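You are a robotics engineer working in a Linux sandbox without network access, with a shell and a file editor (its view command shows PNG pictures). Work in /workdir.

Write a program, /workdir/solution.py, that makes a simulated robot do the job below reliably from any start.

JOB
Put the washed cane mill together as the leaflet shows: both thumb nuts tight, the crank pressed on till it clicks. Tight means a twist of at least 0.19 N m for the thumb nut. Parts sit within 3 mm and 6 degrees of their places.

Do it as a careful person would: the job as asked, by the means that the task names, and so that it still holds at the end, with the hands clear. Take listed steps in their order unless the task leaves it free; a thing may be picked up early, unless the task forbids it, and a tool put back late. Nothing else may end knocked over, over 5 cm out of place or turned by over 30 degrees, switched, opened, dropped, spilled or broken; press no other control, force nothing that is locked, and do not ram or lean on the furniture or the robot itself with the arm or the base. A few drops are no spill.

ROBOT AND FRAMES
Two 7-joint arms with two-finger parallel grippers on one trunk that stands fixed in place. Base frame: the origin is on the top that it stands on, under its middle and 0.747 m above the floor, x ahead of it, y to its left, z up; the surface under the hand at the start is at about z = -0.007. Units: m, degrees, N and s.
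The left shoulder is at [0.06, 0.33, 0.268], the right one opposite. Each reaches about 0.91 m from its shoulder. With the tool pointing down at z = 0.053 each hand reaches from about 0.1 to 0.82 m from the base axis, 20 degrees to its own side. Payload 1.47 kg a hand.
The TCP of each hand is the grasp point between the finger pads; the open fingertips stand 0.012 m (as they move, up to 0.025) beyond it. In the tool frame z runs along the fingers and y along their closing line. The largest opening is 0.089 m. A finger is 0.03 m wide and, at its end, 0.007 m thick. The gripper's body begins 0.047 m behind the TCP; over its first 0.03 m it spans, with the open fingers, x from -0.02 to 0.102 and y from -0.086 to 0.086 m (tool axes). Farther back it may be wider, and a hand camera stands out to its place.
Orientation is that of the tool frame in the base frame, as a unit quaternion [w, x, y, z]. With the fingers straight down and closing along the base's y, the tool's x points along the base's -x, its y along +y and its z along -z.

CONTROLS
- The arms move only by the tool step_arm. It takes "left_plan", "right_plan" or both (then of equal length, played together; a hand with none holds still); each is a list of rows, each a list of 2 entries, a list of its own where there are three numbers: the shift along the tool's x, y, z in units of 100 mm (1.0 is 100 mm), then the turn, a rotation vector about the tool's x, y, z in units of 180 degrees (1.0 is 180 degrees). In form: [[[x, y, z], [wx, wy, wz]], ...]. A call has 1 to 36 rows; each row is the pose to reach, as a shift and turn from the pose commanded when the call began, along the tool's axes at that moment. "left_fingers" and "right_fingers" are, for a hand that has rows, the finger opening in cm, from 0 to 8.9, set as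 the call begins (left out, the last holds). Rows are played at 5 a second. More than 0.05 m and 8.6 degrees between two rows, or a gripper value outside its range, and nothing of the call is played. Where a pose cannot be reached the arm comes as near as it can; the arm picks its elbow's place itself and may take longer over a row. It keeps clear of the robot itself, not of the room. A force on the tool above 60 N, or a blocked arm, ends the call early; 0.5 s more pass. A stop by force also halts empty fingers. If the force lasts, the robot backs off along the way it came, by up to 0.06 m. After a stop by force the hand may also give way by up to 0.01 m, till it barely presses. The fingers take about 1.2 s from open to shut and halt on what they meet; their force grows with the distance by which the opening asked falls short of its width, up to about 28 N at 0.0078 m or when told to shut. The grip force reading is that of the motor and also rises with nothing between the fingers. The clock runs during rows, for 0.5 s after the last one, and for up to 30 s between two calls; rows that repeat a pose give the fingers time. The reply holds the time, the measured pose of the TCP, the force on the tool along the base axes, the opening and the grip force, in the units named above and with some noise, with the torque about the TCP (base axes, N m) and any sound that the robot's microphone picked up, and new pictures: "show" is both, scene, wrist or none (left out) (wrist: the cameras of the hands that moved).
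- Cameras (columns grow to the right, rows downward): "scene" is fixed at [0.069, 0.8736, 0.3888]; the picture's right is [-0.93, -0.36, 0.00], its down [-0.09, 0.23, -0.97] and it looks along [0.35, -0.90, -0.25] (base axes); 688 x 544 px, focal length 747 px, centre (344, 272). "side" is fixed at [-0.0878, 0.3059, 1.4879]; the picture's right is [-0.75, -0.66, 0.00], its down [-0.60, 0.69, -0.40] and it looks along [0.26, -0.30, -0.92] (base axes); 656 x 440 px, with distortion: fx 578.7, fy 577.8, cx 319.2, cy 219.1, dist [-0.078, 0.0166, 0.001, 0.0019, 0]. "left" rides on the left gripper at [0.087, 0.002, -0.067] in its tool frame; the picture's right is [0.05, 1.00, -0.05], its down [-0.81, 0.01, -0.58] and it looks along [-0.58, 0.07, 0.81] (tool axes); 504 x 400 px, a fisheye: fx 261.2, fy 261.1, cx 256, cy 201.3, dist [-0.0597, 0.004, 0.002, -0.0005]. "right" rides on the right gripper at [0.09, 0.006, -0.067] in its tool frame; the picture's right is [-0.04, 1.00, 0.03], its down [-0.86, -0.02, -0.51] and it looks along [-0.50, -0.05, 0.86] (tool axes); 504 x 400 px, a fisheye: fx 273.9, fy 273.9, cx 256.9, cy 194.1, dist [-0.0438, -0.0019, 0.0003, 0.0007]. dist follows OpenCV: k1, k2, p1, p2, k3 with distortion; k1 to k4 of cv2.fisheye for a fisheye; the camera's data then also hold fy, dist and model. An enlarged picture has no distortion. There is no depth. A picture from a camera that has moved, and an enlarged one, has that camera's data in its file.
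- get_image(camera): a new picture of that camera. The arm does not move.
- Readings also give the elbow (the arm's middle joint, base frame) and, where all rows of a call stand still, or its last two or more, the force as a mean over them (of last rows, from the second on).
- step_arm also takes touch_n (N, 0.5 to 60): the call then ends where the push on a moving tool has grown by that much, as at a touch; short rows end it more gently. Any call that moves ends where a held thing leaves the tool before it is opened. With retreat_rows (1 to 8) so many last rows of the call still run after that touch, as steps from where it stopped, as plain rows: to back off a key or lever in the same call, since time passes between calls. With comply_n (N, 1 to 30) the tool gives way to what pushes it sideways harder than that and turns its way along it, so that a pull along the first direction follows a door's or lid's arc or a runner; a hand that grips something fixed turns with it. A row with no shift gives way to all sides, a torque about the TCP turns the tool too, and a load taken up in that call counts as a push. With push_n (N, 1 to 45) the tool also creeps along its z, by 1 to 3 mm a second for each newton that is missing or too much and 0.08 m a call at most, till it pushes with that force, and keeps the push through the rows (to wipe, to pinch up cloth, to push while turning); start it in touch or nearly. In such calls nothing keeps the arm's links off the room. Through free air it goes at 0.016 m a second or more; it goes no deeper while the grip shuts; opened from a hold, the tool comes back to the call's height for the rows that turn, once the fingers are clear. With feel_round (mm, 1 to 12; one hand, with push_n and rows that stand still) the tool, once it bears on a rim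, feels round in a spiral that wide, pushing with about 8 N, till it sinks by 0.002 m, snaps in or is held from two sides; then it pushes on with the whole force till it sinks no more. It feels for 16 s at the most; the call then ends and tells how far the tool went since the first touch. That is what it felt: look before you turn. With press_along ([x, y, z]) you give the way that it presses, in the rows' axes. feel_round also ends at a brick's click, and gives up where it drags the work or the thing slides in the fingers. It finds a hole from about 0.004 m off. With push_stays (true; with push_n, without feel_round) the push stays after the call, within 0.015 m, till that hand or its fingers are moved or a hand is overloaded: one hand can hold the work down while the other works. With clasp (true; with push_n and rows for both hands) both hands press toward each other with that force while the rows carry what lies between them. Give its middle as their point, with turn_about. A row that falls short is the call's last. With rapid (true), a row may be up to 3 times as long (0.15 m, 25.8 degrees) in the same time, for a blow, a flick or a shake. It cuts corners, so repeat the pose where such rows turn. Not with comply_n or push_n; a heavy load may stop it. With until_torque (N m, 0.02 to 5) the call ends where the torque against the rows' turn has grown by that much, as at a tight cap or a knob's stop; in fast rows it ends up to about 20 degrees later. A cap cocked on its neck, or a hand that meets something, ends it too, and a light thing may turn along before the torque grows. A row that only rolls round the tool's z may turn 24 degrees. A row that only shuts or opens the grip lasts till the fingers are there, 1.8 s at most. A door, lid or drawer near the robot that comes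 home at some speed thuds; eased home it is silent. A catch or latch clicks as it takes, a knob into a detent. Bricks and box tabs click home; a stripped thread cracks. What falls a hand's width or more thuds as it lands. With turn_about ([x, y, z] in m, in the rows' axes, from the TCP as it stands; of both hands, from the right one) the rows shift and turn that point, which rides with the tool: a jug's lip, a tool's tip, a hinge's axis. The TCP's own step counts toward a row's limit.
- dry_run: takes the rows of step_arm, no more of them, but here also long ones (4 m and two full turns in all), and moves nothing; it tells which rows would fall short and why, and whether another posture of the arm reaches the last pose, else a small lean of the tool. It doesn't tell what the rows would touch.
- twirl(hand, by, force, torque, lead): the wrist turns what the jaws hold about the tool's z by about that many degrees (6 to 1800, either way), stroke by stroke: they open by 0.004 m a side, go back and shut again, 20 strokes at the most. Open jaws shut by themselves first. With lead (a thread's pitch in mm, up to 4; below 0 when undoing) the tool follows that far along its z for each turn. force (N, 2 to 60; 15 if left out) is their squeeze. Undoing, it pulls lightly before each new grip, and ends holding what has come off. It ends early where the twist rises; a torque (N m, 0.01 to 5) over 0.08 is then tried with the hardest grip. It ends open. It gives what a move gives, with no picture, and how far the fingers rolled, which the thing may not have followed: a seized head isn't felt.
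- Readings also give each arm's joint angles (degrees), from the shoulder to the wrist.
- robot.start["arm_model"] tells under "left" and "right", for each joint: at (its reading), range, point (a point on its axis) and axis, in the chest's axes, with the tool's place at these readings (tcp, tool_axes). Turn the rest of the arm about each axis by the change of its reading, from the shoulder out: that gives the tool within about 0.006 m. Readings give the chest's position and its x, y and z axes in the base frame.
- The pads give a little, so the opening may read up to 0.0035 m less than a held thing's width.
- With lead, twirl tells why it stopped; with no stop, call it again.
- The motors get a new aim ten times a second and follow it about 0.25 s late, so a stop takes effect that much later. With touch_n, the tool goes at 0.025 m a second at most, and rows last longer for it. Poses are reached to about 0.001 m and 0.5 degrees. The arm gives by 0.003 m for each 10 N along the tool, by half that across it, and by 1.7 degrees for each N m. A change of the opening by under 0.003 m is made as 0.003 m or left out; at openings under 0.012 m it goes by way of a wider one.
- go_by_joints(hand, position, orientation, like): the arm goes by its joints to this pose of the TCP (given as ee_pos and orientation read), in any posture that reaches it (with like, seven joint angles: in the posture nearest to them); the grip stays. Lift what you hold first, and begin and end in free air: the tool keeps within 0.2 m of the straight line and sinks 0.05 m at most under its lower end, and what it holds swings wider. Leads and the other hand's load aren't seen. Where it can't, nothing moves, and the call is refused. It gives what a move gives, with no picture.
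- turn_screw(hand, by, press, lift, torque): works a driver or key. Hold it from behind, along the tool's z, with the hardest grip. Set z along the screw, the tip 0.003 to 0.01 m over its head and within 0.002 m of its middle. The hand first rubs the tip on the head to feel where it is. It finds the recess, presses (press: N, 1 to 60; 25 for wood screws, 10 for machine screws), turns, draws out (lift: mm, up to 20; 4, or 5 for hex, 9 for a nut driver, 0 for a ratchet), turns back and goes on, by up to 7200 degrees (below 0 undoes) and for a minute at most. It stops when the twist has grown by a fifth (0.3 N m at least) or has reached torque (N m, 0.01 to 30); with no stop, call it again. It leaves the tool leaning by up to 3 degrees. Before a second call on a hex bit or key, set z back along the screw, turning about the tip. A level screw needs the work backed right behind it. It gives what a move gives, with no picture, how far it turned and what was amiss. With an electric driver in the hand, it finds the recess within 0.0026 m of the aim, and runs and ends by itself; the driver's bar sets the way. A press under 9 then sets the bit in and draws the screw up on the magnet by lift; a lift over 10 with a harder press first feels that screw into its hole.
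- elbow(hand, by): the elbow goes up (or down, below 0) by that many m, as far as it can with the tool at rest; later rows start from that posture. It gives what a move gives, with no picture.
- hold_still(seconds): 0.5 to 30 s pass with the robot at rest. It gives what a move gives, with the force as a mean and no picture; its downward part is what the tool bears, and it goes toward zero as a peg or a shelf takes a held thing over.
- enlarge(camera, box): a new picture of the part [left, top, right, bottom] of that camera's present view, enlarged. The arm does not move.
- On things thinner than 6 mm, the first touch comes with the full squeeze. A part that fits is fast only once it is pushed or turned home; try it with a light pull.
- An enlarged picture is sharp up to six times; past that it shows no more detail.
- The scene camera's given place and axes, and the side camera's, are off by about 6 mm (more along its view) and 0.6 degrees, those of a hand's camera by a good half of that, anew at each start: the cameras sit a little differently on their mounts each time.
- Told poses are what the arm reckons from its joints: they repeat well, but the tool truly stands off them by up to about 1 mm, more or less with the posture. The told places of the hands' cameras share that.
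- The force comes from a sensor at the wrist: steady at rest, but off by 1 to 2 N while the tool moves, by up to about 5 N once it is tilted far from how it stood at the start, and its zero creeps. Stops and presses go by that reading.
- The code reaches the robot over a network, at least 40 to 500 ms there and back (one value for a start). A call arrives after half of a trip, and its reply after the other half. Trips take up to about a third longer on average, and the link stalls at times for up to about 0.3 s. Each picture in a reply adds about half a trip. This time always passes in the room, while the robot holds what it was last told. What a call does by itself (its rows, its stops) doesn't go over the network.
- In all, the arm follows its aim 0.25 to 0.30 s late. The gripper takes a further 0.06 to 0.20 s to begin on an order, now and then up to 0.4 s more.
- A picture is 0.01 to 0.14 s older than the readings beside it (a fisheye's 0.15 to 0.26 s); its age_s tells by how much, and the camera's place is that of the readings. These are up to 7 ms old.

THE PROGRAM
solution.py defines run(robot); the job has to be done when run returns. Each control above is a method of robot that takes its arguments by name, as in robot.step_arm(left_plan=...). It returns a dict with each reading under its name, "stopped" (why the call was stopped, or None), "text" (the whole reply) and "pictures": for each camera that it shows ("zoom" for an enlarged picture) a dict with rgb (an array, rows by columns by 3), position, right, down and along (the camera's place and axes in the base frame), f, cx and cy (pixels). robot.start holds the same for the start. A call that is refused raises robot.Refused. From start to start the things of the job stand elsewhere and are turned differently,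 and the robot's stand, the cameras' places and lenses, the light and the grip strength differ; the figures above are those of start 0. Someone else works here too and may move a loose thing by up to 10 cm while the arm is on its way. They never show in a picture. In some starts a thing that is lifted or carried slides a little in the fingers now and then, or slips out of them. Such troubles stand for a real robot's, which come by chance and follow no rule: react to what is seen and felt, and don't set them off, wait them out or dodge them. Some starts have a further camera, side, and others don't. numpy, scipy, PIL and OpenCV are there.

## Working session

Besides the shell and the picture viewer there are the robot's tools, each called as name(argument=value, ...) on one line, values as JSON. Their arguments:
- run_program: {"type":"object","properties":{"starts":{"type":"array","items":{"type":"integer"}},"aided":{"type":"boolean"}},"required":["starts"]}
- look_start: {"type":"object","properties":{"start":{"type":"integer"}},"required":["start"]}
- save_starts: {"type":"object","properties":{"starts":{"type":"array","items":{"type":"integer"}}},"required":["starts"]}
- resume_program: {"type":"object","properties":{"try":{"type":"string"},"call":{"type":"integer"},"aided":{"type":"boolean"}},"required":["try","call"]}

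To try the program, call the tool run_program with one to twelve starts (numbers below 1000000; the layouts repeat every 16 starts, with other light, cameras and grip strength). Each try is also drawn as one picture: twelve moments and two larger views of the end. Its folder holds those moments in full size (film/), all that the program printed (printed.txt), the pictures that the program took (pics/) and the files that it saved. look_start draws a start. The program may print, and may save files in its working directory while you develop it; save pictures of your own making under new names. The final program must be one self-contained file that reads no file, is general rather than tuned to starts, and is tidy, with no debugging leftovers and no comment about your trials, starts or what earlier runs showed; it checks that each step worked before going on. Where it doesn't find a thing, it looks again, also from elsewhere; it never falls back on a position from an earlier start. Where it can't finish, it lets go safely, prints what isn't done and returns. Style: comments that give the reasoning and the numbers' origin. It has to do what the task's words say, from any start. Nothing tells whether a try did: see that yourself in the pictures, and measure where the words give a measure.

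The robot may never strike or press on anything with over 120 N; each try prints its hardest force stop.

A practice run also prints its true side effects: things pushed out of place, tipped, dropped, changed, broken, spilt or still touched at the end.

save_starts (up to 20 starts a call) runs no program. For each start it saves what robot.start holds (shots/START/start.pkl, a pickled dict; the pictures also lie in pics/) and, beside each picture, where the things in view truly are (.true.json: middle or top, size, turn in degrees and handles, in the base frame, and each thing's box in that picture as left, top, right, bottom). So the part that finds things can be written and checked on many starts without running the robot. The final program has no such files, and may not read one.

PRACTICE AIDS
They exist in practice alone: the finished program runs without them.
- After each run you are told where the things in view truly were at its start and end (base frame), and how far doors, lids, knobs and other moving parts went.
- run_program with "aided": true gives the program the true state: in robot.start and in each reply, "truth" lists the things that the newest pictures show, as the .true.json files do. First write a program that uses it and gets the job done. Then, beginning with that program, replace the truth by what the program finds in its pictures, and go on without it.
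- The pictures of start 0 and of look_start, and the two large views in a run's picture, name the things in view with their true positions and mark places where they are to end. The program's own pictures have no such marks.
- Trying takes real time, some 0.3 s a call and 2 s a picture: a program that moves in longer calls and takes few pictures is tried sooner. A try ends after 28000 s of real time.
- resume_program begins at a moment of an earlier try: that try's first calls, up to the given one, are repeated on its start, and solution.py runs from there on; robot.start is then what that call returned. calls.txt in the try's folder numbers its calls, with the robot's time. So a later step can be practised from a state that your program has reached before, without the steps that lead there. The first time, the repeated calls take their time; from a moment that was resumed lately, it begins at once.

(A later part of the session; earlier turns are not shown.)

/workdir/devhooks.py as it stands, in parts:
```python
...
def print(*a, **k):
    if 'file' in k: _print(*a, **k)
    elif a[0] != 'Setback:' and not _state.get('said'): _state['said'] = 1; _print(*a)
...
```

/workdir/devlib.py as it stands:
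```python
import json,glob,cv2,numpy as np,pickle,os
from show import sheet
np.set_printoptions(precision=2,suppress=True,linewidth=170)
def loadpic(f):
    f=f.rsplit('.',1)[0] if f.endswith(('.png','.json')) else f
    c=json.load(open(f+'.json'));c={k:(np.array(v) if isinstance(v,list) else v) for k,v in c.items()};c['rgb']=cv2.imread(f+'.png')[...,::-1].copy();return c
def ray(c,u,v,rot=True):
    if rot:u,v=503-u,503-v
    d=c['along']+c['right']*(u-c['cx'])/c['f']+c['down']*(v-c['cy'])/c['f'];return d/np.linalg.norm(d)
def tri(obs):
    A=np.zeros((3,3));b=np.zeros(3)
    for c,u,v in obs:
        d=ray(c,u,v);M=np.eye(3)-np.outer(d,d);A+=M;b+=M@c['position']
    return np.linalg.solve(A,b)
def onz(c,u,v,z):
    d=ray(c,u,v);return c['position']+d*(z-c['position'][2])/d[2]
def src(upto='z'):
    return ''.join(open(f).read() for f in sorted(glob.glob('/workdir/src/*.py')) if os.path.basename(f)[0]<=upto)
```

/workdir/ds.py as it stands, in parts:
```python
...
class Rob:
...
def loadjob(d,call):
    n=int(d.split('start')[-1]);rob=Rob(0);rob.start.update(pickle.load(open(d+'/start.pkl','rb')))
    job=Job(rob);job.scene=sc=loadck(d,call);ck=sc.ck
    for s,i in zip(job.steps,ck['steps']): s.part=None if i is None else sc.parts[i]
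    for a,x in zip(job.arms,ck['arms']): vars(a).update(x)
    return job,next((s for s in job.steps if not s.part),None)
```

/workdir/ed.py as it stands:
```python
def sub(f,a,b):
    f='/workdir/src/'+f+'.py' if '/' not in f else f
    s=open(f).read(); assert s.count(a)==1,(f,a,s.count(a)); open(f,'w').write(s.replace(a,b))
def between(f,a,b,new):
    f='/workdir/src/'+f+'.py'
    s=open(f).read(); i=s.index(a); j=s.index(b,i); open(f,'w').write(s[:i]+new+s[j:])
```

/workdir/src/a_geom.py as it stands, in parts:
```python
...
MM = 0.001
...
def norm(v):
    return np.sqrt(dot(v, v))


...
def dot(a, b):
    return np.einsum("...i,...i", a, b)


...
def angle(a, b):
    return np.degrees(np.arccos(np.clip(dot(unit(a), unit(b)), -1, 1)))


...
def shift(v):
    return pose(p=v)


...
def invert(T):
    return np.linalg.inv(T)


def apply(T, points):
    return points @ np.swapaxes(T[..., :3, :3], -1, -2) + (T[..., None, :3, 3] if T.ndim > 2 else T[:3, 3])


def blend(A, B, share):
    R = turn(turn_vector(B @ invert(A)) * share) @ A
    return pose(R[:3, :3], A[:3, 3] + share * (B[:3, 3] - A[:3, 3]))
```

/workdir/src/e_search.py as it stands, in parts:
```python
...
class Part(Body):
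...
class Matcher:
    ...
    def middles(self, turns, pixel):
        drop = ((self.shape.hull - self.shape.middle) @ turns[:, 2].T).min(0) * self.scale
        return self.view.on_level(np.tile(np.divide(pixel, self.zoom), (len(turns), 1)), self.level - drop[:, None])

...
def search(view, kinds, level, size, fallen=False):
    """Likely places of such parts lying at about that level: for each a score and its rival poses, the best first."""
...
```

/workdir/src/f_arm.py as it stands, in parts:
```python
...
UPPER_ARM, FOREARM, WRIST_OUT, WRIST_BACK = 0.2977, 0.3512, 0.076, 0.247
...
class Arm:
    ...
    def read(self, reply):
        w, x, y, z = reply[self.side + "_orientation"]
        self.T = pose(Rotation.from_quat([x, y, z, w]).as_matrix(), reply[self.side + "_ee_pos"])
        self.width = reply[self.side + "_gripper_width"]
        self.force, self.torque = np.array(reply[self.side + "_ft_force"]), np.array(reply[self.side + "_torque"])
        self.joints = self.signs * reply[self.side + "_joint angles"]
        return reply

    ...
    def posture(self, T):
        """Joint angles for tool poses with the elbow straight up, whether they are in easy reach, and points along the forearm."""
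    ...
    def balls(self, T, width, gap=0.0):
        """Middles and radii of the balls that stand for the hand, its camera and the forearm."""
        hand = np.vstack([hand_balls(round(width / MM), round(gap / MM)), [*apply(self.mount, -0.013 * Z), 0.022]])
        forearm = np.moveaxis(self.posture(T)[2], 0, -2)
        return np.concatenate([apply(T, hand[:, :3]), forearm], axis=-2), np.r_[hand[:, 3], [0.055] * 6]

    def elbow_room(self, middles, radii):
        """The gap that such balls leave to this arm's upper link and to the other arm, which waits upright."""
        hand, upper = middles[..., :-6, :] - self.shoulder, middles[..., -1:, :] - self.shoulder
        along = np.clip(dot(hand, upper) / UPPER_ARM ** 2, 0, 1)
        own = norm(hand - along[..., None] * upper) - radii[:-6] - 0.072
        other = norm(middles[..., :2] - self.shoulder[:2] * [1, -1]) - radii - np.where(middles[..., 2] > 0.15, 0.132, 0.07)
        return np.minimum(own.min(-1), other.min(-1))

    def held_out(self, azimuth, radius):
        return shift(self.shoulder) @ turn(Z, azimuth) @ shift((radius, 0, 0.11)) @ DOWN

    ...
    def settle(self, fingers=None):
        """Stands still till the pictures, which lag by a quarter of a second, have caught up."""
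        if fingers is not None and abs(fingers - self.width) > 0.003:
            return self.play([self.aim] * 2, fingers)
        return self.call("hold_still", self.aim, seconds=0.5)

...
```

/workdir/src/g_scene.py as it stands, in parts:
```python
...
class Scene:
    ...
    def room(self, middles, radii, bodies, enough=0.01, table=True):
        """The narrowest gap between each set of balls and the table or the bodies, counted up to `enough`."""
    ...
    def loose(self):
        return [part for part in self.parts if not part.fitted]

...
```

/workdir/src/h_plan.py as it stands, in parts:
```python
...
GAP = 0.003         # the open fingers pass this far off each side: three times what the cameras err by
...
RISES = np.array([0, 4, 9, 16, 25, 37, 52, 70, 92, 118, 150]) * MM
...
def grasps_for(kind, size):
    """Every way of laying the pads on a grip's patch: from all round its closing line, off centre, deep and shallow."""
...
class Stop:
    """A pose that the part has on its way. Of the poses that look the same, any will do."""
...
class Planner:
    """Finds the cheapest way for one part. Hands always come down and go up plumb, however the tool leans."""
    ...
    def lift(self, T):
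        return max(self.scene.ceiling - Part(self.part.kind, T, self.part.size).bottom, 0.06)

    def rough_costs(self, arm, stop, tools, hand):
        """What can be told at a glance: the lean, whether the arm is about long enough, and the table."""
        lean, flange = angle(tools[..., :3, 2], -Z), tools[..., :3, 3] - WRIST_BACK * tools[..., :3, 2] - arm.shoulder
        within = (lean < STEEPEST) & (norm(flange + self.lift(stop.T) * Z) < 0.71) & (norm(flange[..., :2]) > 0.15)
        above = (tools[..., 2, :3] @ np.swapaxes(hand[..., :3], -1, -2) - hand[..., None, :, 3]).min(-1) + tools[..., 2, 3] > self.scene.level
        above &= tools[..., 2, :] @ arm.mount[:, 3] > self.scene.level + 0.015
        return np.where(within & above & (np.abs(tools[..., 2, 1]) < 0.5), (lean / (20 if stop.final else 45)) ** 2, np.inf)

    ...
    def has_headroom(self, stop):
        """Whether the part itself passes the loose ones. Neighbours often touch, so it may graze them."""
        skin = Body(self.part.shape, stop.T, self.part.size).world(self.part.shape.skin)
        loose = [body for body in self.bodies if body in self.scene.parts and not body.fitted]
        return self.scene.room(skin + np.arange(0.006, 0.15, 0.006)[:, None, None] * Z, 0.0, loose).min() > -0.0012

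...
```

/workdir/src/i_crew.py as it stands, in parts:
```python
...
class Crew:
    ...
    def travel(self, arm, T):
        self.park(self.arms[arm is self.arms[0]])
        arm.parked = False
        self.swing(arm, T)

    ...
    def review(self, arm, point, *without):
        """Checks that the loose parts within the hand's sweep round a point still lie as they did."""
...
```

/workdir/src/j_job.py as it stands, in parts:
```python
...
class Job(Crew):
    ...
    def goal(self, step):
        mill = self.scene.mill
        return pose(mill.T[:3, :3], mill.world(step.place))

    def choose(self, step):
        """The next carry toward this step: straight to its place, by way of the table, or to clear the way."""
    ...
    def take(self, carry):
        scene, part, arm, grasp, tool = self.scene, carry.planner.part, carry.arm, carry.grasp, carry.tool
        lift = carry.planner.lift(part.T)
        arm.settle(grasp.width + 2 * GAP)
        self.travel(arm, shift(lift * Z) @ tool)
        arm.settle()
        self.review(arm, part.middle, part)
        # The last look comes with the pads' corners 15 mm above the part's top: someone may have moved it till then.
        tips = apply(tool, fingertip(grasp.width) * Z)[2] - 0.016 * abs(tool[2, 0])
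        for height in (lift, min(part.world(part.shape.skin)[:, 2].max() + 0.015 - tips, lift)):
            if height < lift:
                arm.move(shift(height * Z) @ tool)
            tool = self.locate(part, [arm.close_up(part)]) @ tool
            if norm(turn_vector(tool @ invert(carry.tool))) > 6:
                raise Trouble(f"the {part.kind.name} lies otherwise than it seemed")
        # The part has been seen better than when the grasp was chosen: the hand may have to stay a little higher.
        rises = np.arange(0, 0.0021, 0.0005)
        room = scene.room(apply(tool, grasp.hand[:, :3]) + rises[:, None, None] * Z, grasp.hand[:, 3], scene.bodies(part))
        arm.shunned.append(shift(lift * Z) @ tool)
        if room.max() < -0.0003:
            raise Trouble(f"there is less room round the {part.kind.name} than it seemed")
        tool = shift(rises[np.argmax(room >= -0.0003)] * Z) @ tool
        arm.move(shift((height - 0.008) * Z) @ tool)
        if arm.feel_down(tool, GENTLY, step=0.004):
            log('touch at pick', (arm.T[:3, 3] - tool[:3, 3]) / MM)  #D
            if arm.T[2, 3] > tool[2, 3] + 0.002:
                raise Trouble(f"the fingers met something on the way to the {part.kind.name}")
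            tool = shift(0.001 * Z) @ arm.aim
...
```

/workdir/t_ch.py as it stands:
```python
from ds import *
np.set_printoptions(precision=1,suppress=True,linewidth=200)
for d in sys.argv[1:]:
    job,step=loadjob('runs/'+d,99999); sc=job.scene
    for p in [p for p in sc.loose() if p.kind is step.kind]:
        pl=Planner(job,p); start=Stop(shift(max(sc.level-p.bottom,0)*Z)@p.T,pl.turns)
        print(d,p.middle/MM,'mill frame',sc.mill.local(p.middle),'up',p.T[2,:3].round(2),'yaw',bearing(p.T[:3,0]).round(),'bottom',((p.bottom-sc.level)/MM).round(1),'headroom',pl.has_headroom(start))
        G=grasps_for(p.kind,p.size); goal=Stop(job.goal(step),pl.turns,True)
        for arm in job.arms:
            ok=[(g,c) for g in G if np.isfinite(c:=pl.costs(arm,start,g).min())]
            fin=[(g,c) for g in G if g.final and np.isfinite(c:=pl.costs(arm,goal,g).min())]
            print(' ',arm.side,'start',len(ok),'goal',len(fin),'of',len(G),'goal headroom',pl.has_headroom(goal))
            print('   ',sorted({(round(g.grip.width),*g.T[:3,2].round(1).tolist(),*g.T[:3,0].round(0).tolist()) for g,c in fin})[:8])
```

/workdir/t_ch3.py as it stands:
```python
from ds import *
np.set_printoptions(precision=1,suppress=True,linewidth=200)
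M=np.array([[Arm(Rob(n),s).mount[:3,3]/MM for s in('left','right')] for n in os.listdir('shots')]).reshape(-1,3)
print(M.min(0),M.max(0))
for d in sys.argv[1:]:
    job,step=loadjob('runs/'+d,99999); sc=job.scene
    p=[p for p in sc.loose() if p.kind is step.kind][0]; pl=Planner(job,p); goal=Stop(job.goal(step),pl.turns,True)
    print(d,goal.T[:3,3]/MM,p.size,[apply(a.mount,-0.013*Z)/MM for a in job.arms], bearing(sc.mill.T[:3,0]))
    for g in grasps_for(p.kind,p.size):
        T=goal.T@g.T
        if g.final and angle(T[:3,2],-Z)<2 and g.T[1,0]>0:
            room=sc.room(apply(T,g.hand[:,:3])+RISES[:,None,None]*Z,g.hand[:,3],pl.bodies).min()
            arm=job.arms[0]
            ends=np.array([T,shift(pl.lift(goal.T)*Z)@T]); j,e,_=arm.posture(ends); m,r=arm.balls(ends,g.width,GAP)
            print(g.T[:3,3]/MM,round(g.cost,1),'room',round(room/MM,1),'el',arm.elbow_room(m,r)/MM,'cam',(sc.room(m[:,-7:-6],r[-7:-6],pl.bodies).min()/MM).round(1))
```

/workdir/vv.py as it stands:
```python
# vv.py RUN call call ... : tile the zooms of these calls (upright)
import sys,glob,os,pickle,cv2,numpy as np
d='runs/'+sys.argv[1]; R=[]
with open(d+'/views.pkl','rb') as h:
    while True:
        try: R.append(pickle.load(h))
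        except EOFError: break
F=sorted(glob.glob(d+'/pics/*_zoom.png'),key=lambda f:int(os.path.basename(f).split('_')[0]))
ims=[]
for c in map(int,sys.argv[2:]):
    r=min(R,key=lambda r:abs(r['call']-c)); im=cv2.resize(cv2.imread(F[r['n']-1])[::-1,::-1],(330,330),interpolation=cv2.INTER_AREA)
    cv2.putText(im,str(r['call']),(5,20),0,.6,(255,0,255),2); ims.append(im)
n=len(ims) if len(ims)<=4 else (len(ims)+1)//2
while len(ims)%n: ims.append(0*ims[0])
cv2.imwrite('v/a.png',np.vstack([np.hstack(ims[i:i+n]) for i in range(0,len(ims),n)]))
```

run_program(starts=[14,27], aided=true)

```text
start 14: the program ran to its end; ended at 568 s after 398 calls; force stops 0; side effects: none; picture: runs/034_start14/film.png
truly, at the start (base frame, m): short-axle roller middle [0.562, -0.005, 0.058], turned -143.0 degrees; long-axle roller middle [0.429, 0.414, 0.07], turned -45.0 degrees; short-axle roller middle [0.462, 0.205, 0.058], turned -88.0 degrees; flanged bush middle [0.141, 0.149, 0.009], turned -129.0 degrees; flanged bush middle [0.275, -0.053, 0.009], turned -139.0 degrees; flanged bush middle [0.213, 0.054, 0.009], turned -6.0 degrees; flanged bush middle [0.167, 0.312, 0.011], turned -61.0 degrees; flanged bush middle [0.42, -0.281, 0.015], turned -178.0 degrees; flanged bush middle [0.195, 0.174, 0.009], turned -8.0 degrees; mill top plate middle [0.316, -0.353, 0.021], turned -84.0 degrees; feed plate middle [0.476, -0.395, 0.042], turned -83.0 degrees; juice chute middle [0.416, -0.346, 0.015], turned -46.0 degrees; tasting cup middle [0.131, -0.189, 0.015], turned -70.0 degrees; juice strainer middle [0.417, -0.566, 0.009], turned -11.0 degrees; thumb nut middle [0.23, 0.244, 0.013], turned 76.0 degrees; thumb nut middle [0.453, -0.128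, 0.008], turned 42.0 degrees
truly, at the end (base frame, m): short-axle roller middle [0.562, -0.005, 0.058], turned -143.0 degrees; long-axle roller middle [0.429, 0.414, 0.07], turned -45.0 degrees; short-axle roller middle [0.462, 0.205, 0.058], turned -88.0 degrees; flanged bush middle [0.141, 0.149, 0.009], turned -129.0 degrees; flanged bush middle [0.275, -0.053, 0.009], turned -139.0 degrees; flanged bush middle [0.213, 0.054, 0.009], turned -6.0 degrees; flanged bush middle [0.167, 0.312, 0.011], turned -61.0 degrees; flanged bush middle [0.42, -0.281, 0.015], turned -178.0 degrees; flanged bush middle [0.195, 0.174, 0.009], turned -8.0 degrees; mill top plate middle [0.316, -0.353, 0.021], turned -84.0 degrees; feed plate middle [0.476, -0.395, 0.042], turned -83.0 degrees; juice chute middle [0.416, -0.346, 0.015], turned -46.0 degrees; tasting cup middle [0.131, -0.189, 0.015], turned -70.0 degrees; juice strainer middle [0.417, -0.566, 0.009], turned -11.0 degrees; thumb nut middle [0.23, 0.244, 0.013], turned 76.0 degrees; thumb nut middle [0.453, -0.128, 0.008], turned 42.0 degrees

start 27: the program ran to its end; ended at 659 s after 394 calls; force stops 0; side effects: none; picture: runs/034_start27/film.png
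truly, at the start (base frame, m): short-axle roller middle [0.529, -0.226, 0.058], turned 112.0 degrees; long-axle roller middle [0.366, 0.244, 0.071], turned -142.0 degrees; short-axle roller middle [0.49, 0.146, 0.028], turned -94.0 degrees; flanged bush middle [0.099, 0.076, 0.01], turned -19.0 degrees; flanged bush middle [0.119, -0.238, 0.01], turned 124.0 degrees; flanged bush middle [0.447, -0.088, 0.01], turned -24.0 degrees; flanged bush middle [0.461, 0.031, 0.01], turned -155.0 degrees; flanged bush middle [0.1, 0.003, 0.01], turned 113.0 degrees; flanged bush middle [0.224, -0.042, 0.015], turned -26.0 degrees; mill top plate middle [0.227, -0.506, 0.021], turned -95.0 degrees; feed plate middle [0.357, -0.592, 0.042], turned -94.0 degrees; juice chute middle [0.396, -0.762, 0.009], turned 22.0 degrees; tasting cup middle [0.063, -0.516, 0.015], turned 145.0 degrees; juice strainer middle [0.289, -0.573, 0.015], turned -9.0 degrees; thumb nut middle [0.366, -0.189, 0.009], turned 162.0 degrees; thumb nut middle [0.438, -0.331, 0.008], turned 165.0 degrees
truly, at the end (base frame, m): short-axle roller middle [0.529, -0.226, 0.058], turned 112.0 degrees; long-axle roller middle [0.366, 0.244, 0.071], turned -142.0 degrees; short-axle roller middle [0.49, 0.146, 0.028], turned -94.0 degrees; flanged bush middle [0.099, 0.076, 0.01], turned -19.0 degrees; flanged bush middle [0.119, -0.238, 0.01], turned 124.0 degrees; flanged bush middle [0.447, -0.088, 0.01], turned -24.0 degrees; flanged bush middle [0.461, 0.031, 0.01], turned -155.0 degrees; flanged bush middle [0.1, 0.003, 0.01], turned 113.0 degrees; flanged bush middle [0.224, -0.042, 0.015], turned -26.0 degrees; mill top plate middle [0.227, -0.506, 0.021], turned -95.0 degrees; feed plate middle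 [0.357, -0.592, 0.042], turned -94.0 degrees; juice chute middle [0.396, -0.762, 0.009], turned 22.0 degrees; tasting cup middle [0.063, -0.516, 0.015], turned 145.0 degrees; juice strainer middle [0.289, -0.573, 0.015], turned -9.0 degrees; thumb nut middle [0.366, -0.189, 0.009], turned 162.0 degrees; thumb nut middle [0.438, -0.331, 0.008], turned 165.0 degrees
```

```bash
cd /workdir && export OPENBLAS_NUM_THREADS=1 && cat > t_col.py <<'E'
from ds import *
import re
np.set_printoptions(precision=0,suppress=True,linewidth=200)
D=sum((pickle.load(open(f'runs/034_start{n}/col.pkl','rb')) for n in(14,27)),[])
print(len(D),D[0]['keys'])
for r in D[:3]+D[50:52]: print(r['text'][:700],'\n')
E
python3 t_col.py
```

```text
260 ['stopped', 'text', 'left hand would fall short', 'truth', 'pictures']
left hand would fall short: row 29, 30, 31, 32, 33, 34, 35, 36 (row 29: the arm would meet the robot's body; short by 0.004 m and 0.0 degrees; no clear posture reaches the last pose from here) 

left hand would fall short: row 17, 18, 19, 20, 21, 22, 23, 24, 25, 26, 27, 28, 29, 30, 31, 32, 33, 34, 35, 36 (row 17: the arm would meet the robot's body; short by 0.006 m and 0.0 degrees; no clear posture reaches the last pose from here) 

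left hand would fall short: row 30, 31, 32, 33, 34, 35, 36 (row 30: the arm would meet the robot's body; short by 0.005 m and 0.0 degrees; no clear posture reaches the last pose from here) 

left hand would fall short: row 20, 21, 22, 23, 24, 25, 26, 27, 28, 29, 30, 31, 32, 33, 34, 35, 36 (row 20: the arm would meet the other arm; short by 0.006 m and 0.0 degrees; no clear posture reaches the last pose from here) 

left hand would fall short: row 15, 16, 17, 18, 19, 20, 21, 22, 23, 24, 25, 26, 27, 28, 29, 30, 31, 32, 33, 34, 35, 36 (row 15: the arm would meet the other arm; short by 0.004 m and 0.0 degrees; no clear posture reaches the last pose from here) 
```

```bash
cd /workdir && export OPENBLAS_NUM_THREADS=1 && cat > t_col.py <<'E'
from ds import *
import re
np.set_printoptions(precision=0,suppress=True,linewidth=200)
L=[]
for n in (14,27):
  A={s:Arm(Rob(n),s) for s in('left','right')}
  for r in pickle.load(open(f'runs/034_start{n}/col.pkl','rb')):
    m=re.search(r'\(row (\d+): ([^;]*); short by ([\d.]+) m',r['text'])
    if not m: continue
    k=int(m[1])-1; a=A[r['side']]
    if k<4: continue
    T=blend(r['P'][k],r['P'][k-1],min(float(m[3])/0.006,1))
    j,e,_=a.posture(T); mm,rr=a.balls(T,0.033)
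    col=a.shoulder[:2]*[1,1 if r['own'] else -1]
    d=norm(mm[:,:2]-col)-rr
    i=np.argmin(d[:-6])
    L.append(dict(own=r['own'],why=m[2][-22:],lean=r['lean'],T=T,a=a,d=d,i=i,mm=mm,rr=rr,j=j,e=e,col=col,r=norm(T[:2,3]-col),el=a.elbow_room(mm,rr)))
if __name__=='__main__':
  print(collections.Counter((l['own'],l['why']) for l in L))
  for own in (True,False):
    S=sorted([l for l in L if l['own']==own and 'meet' in l['why'] or l['own']==own and 'body' in l['why']],key=lambda l:-l['d'][l['i']])
    print('own',own,len(S),np.percentile([l['d'][l['i']]/MM for l in S],[0,10,50,90,100]))
    for l in S[::6 if own else 5]:
        loc=apply(invert(l['T']),l['mm'][l['i']])/MM
        print(l['lean'],'r',round(l['r']/MM),'d',round(l['d'][l['i']]/MM),loc,'z',round(l['mm'][l['i'],2]/MM),'easy',int(l['e']),'j4',round(l['j'][3]),'el',round(l['el']/MM),'cam',round(l['d'][-7]/MM))
E
python3 t_col.py
```

```text
Counter({(True, " meet the robot's body"): 118, (False, 'uld meet the other arm'): 72, (True, '(1 is at the shoulder)'): 62, (False, " meet the robot's body"): 8})
own True 118 [ 55.  66.  82. 123. 130.]
15 r 210 d 130 [   0.    0. -247.] z 269 easy 0 j4 185 el 58 cam 172
15 r 180 d 123 [-19. -45. -52.] z 74 easy 0 j4 186 el 55 cam 233
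0 r 192 d 123 [ 96.   1. -77.] z 107 easy 0 j4 185 el 68 cam 123
0 r 180 d 119 [-45.   7. -93.] z 123 easy 0 j4 187 el 56 cam 250
0 r 180 d 118 [ 92.   1. -75.] z 105 easy 0 j4 187 el 56 cam 118
0 r 180 d 116 [ -0. -55. -49.] z 79 easy 0 j4 187 el 56 cam 148
15 r 180 d 111 [  0. -55. -49.] z 78 easy 0 j4 187 el 54 cam 161
0 r 180 d 98 [ 92.  -0. -75.] z 105 easy 0 j4 187 el 56 cam 98
30 r 118 d 85 [-15.  20.  23.] z 67 easy 1 j4 171 el 71 cam 206
45 r 153 d 83 [  0. -55. -49.] z 73 easy 1 j4 175 el 96 cam 140
30 r 118 d 82 [  0.  55. -49.] z 144 easy 1 j4 171 el 68 cam 144
15 r 113 d 79 [-45.   7. -93.] z 131 easy 0 j4 187 el 53 cam 197
60 r 114 d 78 [-15. -20.  23.] z 77 easy 1 j4 154 el 105 cam 189
60 r 112 d 77 [ 15. -20.  23.] z 80 easy 0 j4 154 el 69 cam 123
30 r 136 d 73 [ -0. -55. -49.] z 129 easy 0 j4 180 el 52 cam 138
30 r 107 d 72 [15. 20. 23.] z 22 easy 1 j4 175 el 88 cam 113
15 r 113 d 70 [-19.  45. -52.] z 93 easy 0 j4 187 el 53 cam 174
30 r 132 d 67 [ 93.   1. -79.] z 161 easy 1 j4 174 el 45 cam 67
30 r 132 d 65 [-45.   7. -93.] z 155 easy 0 j4 190 el 24 cam 195
15 r 102 d 63 [-45.  -7. -93.] z 173 easy 0 j4 187 el 25 cam 188
own False 80 [ 61.  71. 111. 125. 131.]
15 r 240 d 131 [   0.    0. -247.] z 314 easy 1 j4 99 el -1 cam 153
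0 r 180 d 127 [-19.  45. -52.] z 127 easy 1 j4 99 el -4 cam 234
15 r 198 d 124 [   0.    0. -247.] z 314 easy 1 j4 80 el -8 cam 140
0 r 180 d 124 [-45.  -7. -93.] z 168 easy 1 j4 89 el -8 cam 240
0 r 180 d 122 [ 19.  45. -52.] z 82 easy 1 j4 85 el -4 cam 128
0 r 174 d 120 [-45.   7. -93.] z 123 easy 1 j4 78 el -10 cam 231
0 r 178 d 117 [-45.   7. -93.] z 123 easy 1 j4 100 el -6 cam 248
0 r 180 d 114 [  0. -55. -49.] z 79 easy 1 j4 84 el -5 cam 155
15 r 174 d 110 [-45.  -7. -93.] z 119 easy 1 j4 95 el -9 cam 242
0 r 167 d 106 [-45.  -7. -93.] z 168 easy 1 j4 109 el -26 cam 236
0 r 156 d 99 [ 19.  45. -52.] z 82 easy 1 j4 112 el -28 cam 101
0 r 150 d 92 [ 19. -45. -52.] z 82 easy 1 j4 112 el -34 cam 105
0 r 185 d 83 [ 96.   1. -77.] z 152 easy 1 j4 84 el -49 cam 83
15 r 126 d 78 [  0. -56. -49.] z 90 easy 1 j4 94 el -24 cam 118
0 r 166 d 74 [ 92.  -0. -75.] z 150 easy 1 j4 114 el -32 cam 74
0 r 180 d 66 [ 92.   1. -75.] z 150 easy 1 j4 99 el -66 cam 66
```

```bash
cd /workdir && export OPENBLAS_NUM_THREADS=1 && cat > t_col2.py <<'E'
from t_col import *
S=[l for l in L if l['own'] and 'body' in l['why'] and l['j'][3]<180]
print(len(S))
for l in sorted(S,key=lambda l:-l['r']):
    ax=apply(l['T'],np.array([(0,0,z) for z in(0,-50,-100,-150)])*MM)
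    print(l['lean'],norm(ax[:,:2]-l['col'])/MM,'z',round(l['T'][2,3]/MM),'d',round(l['d'][l['i']]/MM),'cam',round(l['d'][-7]/MM),'j4',round(l['j'][3]),int(l['e']))
S=[l for l in L if l['own'] and 'shoulder' in l['why']]
print(np.percentile([l['j'][3] for l in S],[0,10,50,100]),sum(l['e'] for l in S),[ (l['j']) for l in S if l['e']][:6])
E
python3 t_col2.py
```

```text
43
45 [153. 152. 158. 172.] z 30 d 83 cam 140 j4 175 1
30 [150. 156. 166. 179.] z 75 d 55 cam 55 j4 177 1
60 [149. 131. 125. 134.] z 75 d 70 cam 150 j4 179 0
30 [144. 157. 173. 191.] z 30 d 61 cam 61 j4 175 1
45 [138. 141. 152. 170.] z 75 d 72 cam 121 j4 175 0
30 [138. 147. 160. 175.] z 30 d 77 cam 77 j4 179 0
60 [136. 148. 171. 200.] z 30 d 83 cam 158 j4 161 1
60 [132. 137. 154. 181.] z 75 d 71 cam 114 j4 167 1
30 [132. 148. 166. 186.] z 75 d 67 cam 67 j4 174 1
30 [131. 145. 162. 181.] z 30 d 79 cam 148 j4 177 1
30 [131. 145. 162. 181.] z 30 d 83 cam 123 j4 177 1
45 [126. 143. 166. 193.] z 30 d 79 cam 157 j4 168 1
30 [120. 141. 164. 187.] z 30 d 83 cam 125 j4 175 1
45 [120. 130. 149. 172.] z 75 d 63 cam 137 j4 173 1
45 [120. 140. 166. 194.] z 30 d 80 cam 127 j4 168 1
30 [120. 133. 150. 168.] z 30 d 72 cam 120 j4 179 0
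45 [119. 150. 183. 217.] z 75 d 83 cam 197 j4 162 1
60 [118. 143. 175. 211.] z 75 d 84 cam 168 j4 159 1
45 [118. 153. 188. 223.] z 30 d 82 cam 109 j4 161 1
30 [118. 143. 168. 193.] z 75 d 85 cam 206 j4 171 1
30 [118. 143. 168. 193.] z 75 d 82 cam 144 j4 171 1
45 [117. 141. 170. 200.] z 75 d 83 cam 108 j4 166 0
30 [117. 140. 164. 188.] z 30 d 77 cam 146 j4 174 1
60 [114. 150. 189. 229.] z 75 d 78 cam 189 j4 154 1
60 [114. 127. 152. 184.] z 75 d 64 cam 139 j4 165 1
30 [114. 139. 164. 189.] z 30 d 79 cam 115 j4 174 1
30 [114. 137. 160. 184.] z 75 d 79 cam 112 j4 173 1
45 [114. 130. 153. 180.] z 75 d 70 cam 157 j4 171 1
60 [114. 145. 181. 219.] z 30 d 80 cam 170 j4 156 1
30 [113. 136. 159. 183.] z 75 d 79 cam 98 j4 173 1
60 [113. 143. 178. 217.] z 75 d 79 cam 172 j4 157 1
60 [112. 150. 190. 231.] z 75 d 77 cam 123 j4 154 0
45 [111. 144. 179. 213.] z 30 d 76 cam 200 j4 163 1
45 [108. 140. 173. 206.] z 75 d 81 cam 205 j4 164 1
30 [108. 133. 158. 183.] z 30 d 74 cam 194 j4 175 1
30 [108. 132. 157. 182.] z 75 d 74 cam 195 j4 173 1
60 [108. 149. 191. 234.] z 75 d 73 cam 126 j4 153 1
30 [108. 131. 154. 178.] z 30 d 77 cam 201 j4 176 1
30 [107. 132. 157. 182.] z 30 d 72 cam 113 j4 175 1
60 [106. 147. 189. 232.] z 30 d 73 cam 198 j4 152 1
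30 [102. 126. 151. 175.] z 30 d 69 cam 73 j4 176 1
30 [ 96. 121. 145. 170.] z 30 d 72 cam 195 j4 177 1
45 [ 96. 112. 135. 163.] z 30 d 66 cam 178 j4 174 1
[184. 187. 189. 189.] 0 []
```

```bash
cd /workdir && export OPENBLAS_NUM_THREADS=1 && cat ed.py && cat t_plan.py && grep -n "\-7\|:-6" src/*.py | grep -v "c_parts" | cut -c1-170
```

```text
def sub(f,a,b):
    f='/workdir/src/'+f+'.py' if '/' not in f else f
    s=open(f).read(); assert s.count(a)==1,(f,a,s.count(a)); open(f,'w').write(s.replace(a,b))
def between(f,a,b,new):
    f='/workdir/src/'+f+'.py'
    s=open(f).read(); i=s.index(a); j=s.index(b,i); open(f,'w').write(s[:i]+new+s[j:])
from ds import *
REC=pickle.load(open('rec.pkl','rb'));K={k.name:k for k in KINDS}
def one(n):
    c=Crew(Rob(n));cal=pickle.load(open(SURVEYS[n]+'/cal.pkl','rb'));sc=c.scene;sc.mill=Part(MILL,cal['M'],cal['size'])
    sc.parts=[Part(K[k],T,cal['size']) for k,T in REC[n]];out=[]
    for p in sc.parts: p.T=shift(Z*max(0,sc.level-p.world(p.shape.hull)[:,2].min()))@p.T
    t00=time.process_time()
    for st in leaflet():
        G=sc.mill.T@shift(st.place*sc.mill.size*MM);t0=time.process_time()
        cand=[p for p in sc.parts if p.kind is st.kind and not p.fitted]
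        if not cand:
            p=Part(st.kind,G,sc.mill.size);p.fitted=True;sc.parts.append(p);continue
        res=[]
        for p in cand:
            pl=Planner(c,p);res.append((pl.route([Stop(G,pl.turns,True)]),pl))
        if min(r[0][0] for r in res)>2*HOP+3:
            res=[]
            for p in cand:
                pl=Planner(c,p);res.append((pl.route([Stop(G,pl.turns,True)],list(pl.resting_stops())),pl))
        (cost,leg,*_),pl=min(res,key=lambda r:r[0][0])
        d=''
        if leg:
            gs=grasps_for(st.kind,sc.mill.size)
            for i,(s,a,g) in enumerate(pl.used):
                W=pl.examined[s,a,g]@gs[g].T
                d+=(f" | {'LR'[a]} w{gs[g].grip.width:.0f} c{gs[g].cost:.1f}" if i%2==0 else '')+f" t{angle(W[:3,2],-Z):.0f}"
            d+=f" h{bearing(W[:3,0]@sc.mill.T[:3,:3]):.0f}"
        if len(sys.argv)>1 or cost>9.5 or time.process_time()-t0>8: out.append(f"  {st.name[:22]:22} {cost:.1f} n{len(getattr(pl,'examined',[]))} {time.process_time()-t0:.1f}s{d}")
        pl.part.T=G;pl.part.fitted=True
    print(n,f'{time.process_time()-t00:.0f}s',*out,sep='\n',flush=True)
if __name__=='__main__':
    from multiprocessing import Pool
    Pool(2).map(one,[int(a) for a in sys.argv[1:]] or list(SURVEYS),1)
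src/f_arm.py:60:    half += [(0, y + 12, tip - 48, 12), (0, y + 26, tip - 61, 12), (0, y + 39, tip - 73, 14), (0, 50, -72, 14)]
src/f_arm.py:63:    half += [(0, 24, -78, 30), (0, 18, -105, 36), (0, 13, -135, 41), (-45, 7, -93, 16), (-45, 7, -110, 16)]
src/f_arm.py:150:        hand, upper = middles[..., :-6, :] - self.shoulder, middles[..., -1:, :] - self.shoulder
src/f_arm.py:152:        own = norm(hand - along[..., None] * upper) - radii[:-6] - 0.072
src/h_plan.py:117:        elbow_room, camera_room = arm.elbow_room(middles, radii), self.scene.room(middles[..., -7:, :], radii[-7:], self.bodies)
src/j_job.py:286:            arm.call("twirl", hand=arm.side, by=-720, force=25, lead=-PITCH)
```

```bash
cd /workdir && export OPENBLAS_NUM_THREADS=1 && python3 - <<'E'
from ed import *
sub('f_arm','[*apply(self.mount, -0.013 * Z), 0.022]','[*apply(self.mount, -0.017 * Z), 0.021]')
between('f_arm','    def elbow_room','    def held_out','''    def elbow_room(self, middles, radii):
        """The gap that such balls leave to this arm's upper link, to its column, and to the other arm, which waits upright.
        The distances are those at which dry_run begins to refuse."""
        hand, upper = middles[..., :-6, :] - self.shoulder, middles[..., -1:, :] - self.shoulder
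        along = np.clip(dot(hand, upper) / UPPER_ARM ** 2, 0, 1)
        own = np.minimum(norm(hand - along[..., None] * upper) - 0.072, norm(hand[..., :2]) - 0.085) - radii[:-6]
        other = norm(middles[..., :2] - self.shoulder[:2] * [1, -1]) - radii - np.where(middles[..., 2] > 0.19, 0.13, 0.085)
        return np.minimum(own.min(-1), other.min(-1))

''')
sub('j_job','''        arm.shunned.append(shift(lift * Z) @ tool)
        if room.max()''','''        if room.max()''')
sub('j_job','''        self.travel(arm, shift(lift * Z) @ tool)
        arm.settle()
        self.review(arm, part.middle, part)
''','''        self.travel(arm, shift(lift * Z) @ tool)
        arm.settle()
        self.review(arm, part.middle, part)
        arm.shunned.append(arm.aim)     # till the grasp has worked
''')
E
cat > t_all.py <<'E'
from ds import *
RUNS={**{n:f'runs/029_start{n}' for n in(1,2,3,4,7,8,10)},**{n:f'runs/033_start{n}' for n in(0,5,6,9,27,12,13,14,15)}}
Job.locate=lambda *a:None; Job.views_round=lambda *a:None
def one(a):
    n,dx,dy=a
    job,_=loadjob(RUNS[n],None);sc=job.scene;out=[];t00=time.process_time()
    for p in [sc.mill,*sc.parts]: p.T=shift((dx*MM,dy*MM,0))@p.T
    for st in job.steps:
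        if not any(p.kind is st.kind for p in sc.loose()):
            p=Part(st.kind,job.goal(st),sc.mill.size);p.fitted=True;sc.parts.append(p);st.part=p;out.append('missing '+st.kind.name);continue
        d=''
        for i in range(5):
            try: c=job.choose(st)
            except Trouble as e: d+=' FAIL';break
            p=c.planner.part
            d+=f" | {p.kind.name[:5]} {c.arm.side[0]} {c.cost:.1f} t{angle(c.tool[:3,2],-Z):.0f}"
            p.T=c.stop.T
            if c.stop.final: p.fitted=True;st.part=p;break
        if not st.part:
            p=next(p for p in sc.loose() if p.kind is st.kind);p.T=job.goal(st);p.fitted=True;st.part=p;d+=' NOT DONE'
        if i>1 or 'NOT' in d or c.cost>10 or VERB and i: out.append(f"  {st.name[:26]:26}{d}")
    print(a,f'{time.process_time()-t00:.0f}s',*out,sep='\n' if out else ' ',flush=True)
VERB=len(sys.argv)>3
if __name__=='__main__':
    from multiprocessing import Pool
    Pool(2).map(one,[(n,*s) for n in (eval(sys.argv[1]) or RUNS) for s in eval(sys.argv[2])],1)
E
python3 t_ch.py 033_start27 033_start15 | grep -v "\[(" ; timeout 550 python3 t_all.py '[14,27,15]' '[(0,0),(-7,0)]' v
```

```text
033_start27 [ 396.9 -762.1    9.3] mill frame [513.6 117.1   8.1] up [0.  0.3 0.9] yaw 22.0 bottom -0.9 headroom True
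  left start 0 goal 0 of 3056 goal headroom True
    []
  right start 109 goal 0 of 3056 goal headroom True
    []
033_start15 [ 380.7 -635.8   14.6] mill frame [414.9  60.1  20.3] up [ 0.  -0.1  1. ] yaw 12.0 bottom 6.2 headroom True
  left start 0 goal 6 of 3056 goal headroom True
  right start 450 goal 0 of 3056 goal headroom True
    []
(14, -7, 0)
40s
  bush in the top plate (rig FAIL NOT DONE
  thumb nut tight on its stu | thumb l 10.8 t15 | thumb l 5.2 t0
  crank clicked onto the lon | crank l 12.8 t30 | crank l 4.7 t5
(14, 0, 0)
48s
  bush in the top plate (lef | bush l 12.9 t15 | bush l 6.4 t0
  bush in the top plate (rig FAIL NOT DONE
  crank clicked onto the lon | crank l 12.7 t45 | crank l 4.8 t5
(27, 0, 0)
58s
  short-axle roller in its b | short l 12.1 t24 | short r 4.5 t0
  strainer on the cup        | strai r 10.4 t30
  chute in the small slot    FAIL NOT DONE
  bush in the top plate (rig | bush r 13.8 t30 | bush r 6.3 t0
  thumb nut tight on its stu | thumb r 12.4 t21 | thumb r 5.1 t0
  crank clicked onto the lon | crank r 15.2 t49 | crank l 4.8 t5
(27, -7, 0)
59s
  short-axle roller in its b | short l 12.1 t24 | short r 4.5 t0
  strainer on the cup        | strai r 11.3 t30
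  chute in the small slot    FAIL NOT DONE
  bush in the top plate (rig | bush r 14.0 t30 | bush r 6.3 t0
  thumb nut tight on its stu | thumb r 12.4 t21 | thumb r 5.1 t0
  crank clicked onto the lon | crank r 15.5 t34 | crank l 4.8 t5
(15, 0, 0)
33s
  strainer on the cup        | strai r 10.1 t30
  chute in the small slot    | chute r 13.4 t15 | chute l 8.6 t18
  crank clicked onto the lon | crank r 14.9 t32 | crank l 4.8 t5
(15, -7, 0)
32s
  strainer on the cup        | strai r 10.1 t30
  chute in the small slot    | chute r 13.5 t15 | chute l 8.6 t18
  crank clicked onto the lon | crank r 14.9 t32 | crank l 4.8 t5
```

```bash
cd /workdir && export OPENBLAS_NUM_THREADS=1 && sed -i 's/ and g.T\[1,0\]>0:/ and g.T[1,3]>-0.018 and g.T[2,3]>0.04:/; s/print(g.T\[:3,3\]\/MM,/print(g.T[1,0].round(),g.T[:3,3]\/MM,pl.rough_costs(arm,goal,T[None],g.hand),e,/' t_ch3.py && python3 t_ch3.py 033_start27 && cat > t_b14.py <<'E'
from ds import *
np.set_printoptions(precision=1,suppress=True,linewidth=200)
job,step=loadjob('runs/033_start14',99999); sc=job.scene
p=[p for p in sc.loose() if p.kind is step.kind][0]; pl=Planner(job,p); st=Stop(shift(max(sc.level-p.bottom,0)*Z)@p.T,pl.turns)
print(p.middle/MM,p.T[:3,2].round(2),(p.bottom-sc.level)/MM,sc.level/MM, pl.has_headroom(st))
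for arm in job.arms:
  R=[]
  for g in grasps_for(p.kind,p.size):
    tools=st.poses@g.T
    for T in tools[np.isfinite(pl.rough_costs(arm,st,tools,g.hand))]:
        room=sc.room(apply(T,g.hand[:,:3])+RISES[:,None,None]*Z,g.hand[:,3],pl.bodies).min()
        if room>-0.001:
            ends=np.array([T,shift(pl.lift(st.T)*Z)@T]); j,e,_=arm.posture(ends); m,r=arm.balls(ends,g.width,GAP)
            R.append((round(arm.elbow_room(m,r).min()/MM,1),round(room/MM,1),round(angle(T[:3,2],-Z)),round(norm(T[:2,3]-(0.06,0.33))/MM),int(e.all()),round(j[0,3]),g.grip.width,round(g.cost,1),round(sc.room(m[:,-7:],r[-7:],pl.bodies).min()/MM)))
  print(arm.side,len(R))
  for r in sorted([r for r in R if r[4]],reverse=True)[:60:4]: print(*r)
E
python3 t_b14.py
```

```text
[ 84.   -4.7 -69.6] [ 95.6   6.2 -63. ]
033_start27 [ 251.9 -273.7   31.7] 1.0450814795808834 [array([ 91.9,  -0.1, -74.7]), array([ 96.5,   1.1, -76.7])] -93.9215102275932
1.0 [ -0.  -16.7  47.7] [0.] [ True  True] 1.9 room 8.6 el [ 2.4 -5.5] cam -4.9
1.0 [ -0.  -16.7  45.2] [0.] [ True  True] 1.1 room 6.5 el [ 2.4 -5.5] cam -4.9
1.0 [ -0.  -16.7  43.2] [0.] [ True  True] 0.4 room 4.5 el [ 2.4 -5.5] cam -4.9
1.0 [ -0.  -16.7  40.9] [0.] [ True  True] 0.3 room 2.2 el [ 2.4 -5.5] cam -4.9
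1.0 [  0.  -11.2  45.2] [0.] [ True  True] 1.6 room 6.5 el [ 7.5 -0.5] cam -0.1
1.0 [  0.  -11.2  43.2] [0.] [ True  True] 0.9 room 5.0 el [ 7.5 -0.5] cam -2.0
1.0 [  0.  -11.2  40.9] [0.] [ True  True] 0.8 room 3.0 el [ 7.5 -0.5] cam -4.3
1.0 [ 0.  -5.7 45.2] [0.] [ True  True] 2.1 room 4.0 el [12.7  4.5] cam 0.8
1.0 [ 0.  -5.7 43.2] [0.] [ True  True] 1.5 room 4.0 el [12.7  4.5] cam -0.8
1.0 [ 0.  -5.7 40.9] [0.] [ True  True] 1.4 room 3.0 el [12.7  4.5] cam -3.0
-1.0 [ -0.  -16.7  47.7] [0.] [ True  True] 1.9 room 7.7 el [ -2.5 -47.5] cam 10.0
-1.0 [ -0.  -16.7  45.2] [0.] [ True  True] 1.1 room 6.5 el [ -2.5 -47.5] cam 10.0
-1.0 [ -0.  -16.7  43.2] [0.] [ True  True] 0.4 room 4.5 el [ -2.5 -47.5] cam 10.0
-1.0 [ -0.  -16.7  40.9] [0.] [ True  True] 0.3 room 2.2 el [ -2.5 -47.5] cam 10.0
-1.0 [ -0.  -11.2  45.2] [0.] [ True  True] 1.6 room 2.5 el [  1.7 -43.3] cam 10.0
-1.0 [ -0.  -11.2  43.2] [0.] [ True  True] 0.9 room 1.7 el [  1.7 -43.3] cam 10.0
-1.0 [ -0.  -11.2  40.9] [0.] [ True  True] 0.8 room 1.0 el [  1.7 -43.3] cam 10.0
-1.0 [-0.  -5.7 45.2] [0.] [ True  True] 2.1 room -2.0 el [  6. -39.] cam 10.0
-1.0 [-0.  -5.7 43.2] [0.] [ True  True] 1.5 room -3.0 el [  5.9 -39.1] cam 10.0
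-1.0 [-0.  -5.7 40.9] [0.] [ True  True] 1.4 room -4.0 el [  5.9 -39.1] cam 10.0
[166.4 312.7  10.8] [-0.9 -0.2  0.3] -0.6680699121775481 -0.6677583223753081 True
left 38
-4.8 8.0 50 114 1 158 26.5 5.2 -10
-10.1 0.6 40 107 1 167 26.5 3.0 10
right 16
-43.7 0.9 20 115 1 71 26.5 2.8 10
-53.9 3.7 20 105 1 73 26.5 2.8 10
-59.0 3.6 20 100 1 74 26.5 3.5 10
-91.7 -0.4 19 106 1 101 26.5 1.7 -26
```

```bash
cd /workdir && export OPENBLAS_NUM_THREADS=1 && python3 - <<'E'
s=open('t_b14.py').read()
s=s.replace("round(j[0,3]),","j[0,3:].round(),").replace("if room>-0.001","if room>-0.0025").replace("[r for r in R if r[4]],reverse=True)[:60:4]","R,reverse=True)[:(24 if arm.side=='left' else 2)]")
open('t_b14.py','w').write(s+"print(arm.model['range'])\n")
E
python3 t_b14.py; python3 vv.py 033_start14 624 626 2>&1 | tail -1; grep -n "c62[0-9] " runs/033_start14/log.txt | cut -c1-200 | head
```

```text
[166.4 312.7  10.8] [-0.9 -0.2  0.3] -0.6680699121775481 -0.6677583223753081 True
left 42
379:[896s c622 cpu78] locate bush 0.8 477 [ 0.03  0.03 -0.09] tilt 70.41 z -0.45
380:[896s c622 cpu84] == carry bush in the top plate (right) | bush [166.36 312.58  11.05] left cost 22.42 w 26.5 lean 34.61 174.7 [ 0.15 -0.01  0.01]
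381:[910s c627 cpu84] home [-0.37  0.35 35.28] [-0.14  0.1  -0.25]
382:[910s c627 cpu84] TROUBLE the arm fell short of its aim
383:[913s c628 cpu84] home [-0.4  -0.7   0.53] [ 0.01 -0.11  0.  ]Traceback (most recent call last):
  File "/workdir/t_b14.py", line 16, in <module>
    for r in sorted(R,reverse=True)[:(24 if arm.side=='left' else 2)]: print(*r)
             ~~~~~~^^^^^^^^^^^^^^^^
ValueError: The truth value of an array with more than one element is ambiguous. Use a.any() or a.all()
```

View /workdir/v/a.png

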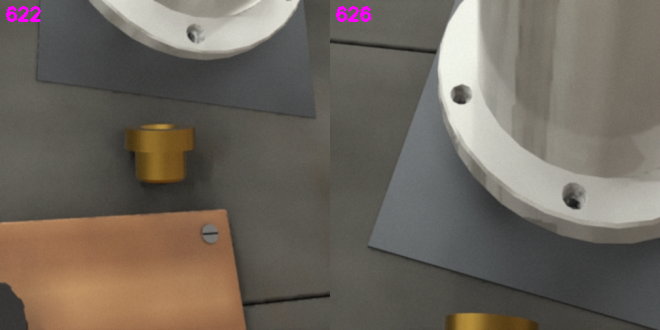

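```bash
cd /workdir && export OPENBLAS_NUM_THREADS=1 && sed -i 's/sorted(R,reverse=True)/sorted(R,key=lambda r:-r[0])/' t_b14.py && python3 t_b14.py
```

```text
[166.4 312.7  10.8] [-0.9 -0.2  0.3] -0.6680699121775481 -0.6677583223753081 True
left 42
1.3 0.9 20 115 0 [182.  -2.  51. -15.] 26.5 2.8 -37
-1.4 3.8 50 117 0 [157.  -5.  67. 173.] 26.5 4.2 10
-2.4 3.3 53 116 0 [155.  -0.  70. 157.] 26.5 5.2 10
-3.6 1.8 51 115 0 [ 158.   -9.   67. -170.] 26.5 4.2 10
-3.8 2.7 20 110 0 [183.  -2.  53. -15.] 26.5 2.4 -42
-4.8 8.0 50 114 1 [158.  -5.  68.  -7.] 26.5 5.2 -10
-4.8 8.0 50 114 0 [158.  -5.  68. 173.] 26.5 5.2 10
-5.6 0.2 50 113 0 [158.  -5.  66. 173.] 26.5 1.6 10
-6.8 0.0 53 112 0 [156.  -0.  69. 157.] 26.5 2.2 10
-7.1 -1.2 27 107 1 [178.   7.  55. -36.] 26.5 2.8 -15
-7.2 6.0 51 112 1 [159.  -9.  68.   9.] 26.5 5.2 -10
-7.2 6.0 51 112 0 [ 159.   -9.   68. -171.] 26.5 5.2 10
-7.7 1.9 35 109 1 [171.  -4.  57. -10.] 26.5 2.2 7
-8.9 3.7 20 105 0 [184.  -2.  55. -15.] 26.5 2.8 -45
-9.0 4.4 50 110 0 [159.  -5.  67. 173.] 26.5 2.2 10
-9.4 0.0 36 108 1 [172. -11.  58.  10.] 26.5 2.2 7
-9.4 -0.4 22 108 0 [184. -13.  54.   9.] 26.5 2.4 -48
-9.5 1.5 55 110 0 [ 158.  -13.   69. -154.] 26.5 5.2 10
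-10.1 0.6 40 107 1 [167.   2.  61. -28.] 26.5 3.0 10
-10.1 0.6 40 107 1 [167.   2.  61. 152.] 26.5 3.0 10
-11.1 2.5 51 108 0 [ 160.  -10.   67. -170.] 26.5 2.2 10
-11.5 0.1 19 111 0 [188.  14.  54. -46.] 26.5 2.2 -54
-12.1 5.1 35 105 1 [171.  -4.  58. -10.] 26.5 3.0 10
-12.2 -1.4 27 102 0 [179.   6.  56. -36.] 26.5 3.5 -20
right 21
-43.7 0.9 20 115 1 [71. 22. 63. 53.] 26.5 2.8 10
-47.4 3.3 53 116 1 [  64.   52.   79. -150.] 26.5 5.2 10
[[-175.0, 175.0], [-116.0, 118.0], [-175.0, 175.0], [-3.0, 181.0], [-175.0, 175.0], [-95.0, 178.0], [-175.0, 175.0]]
```

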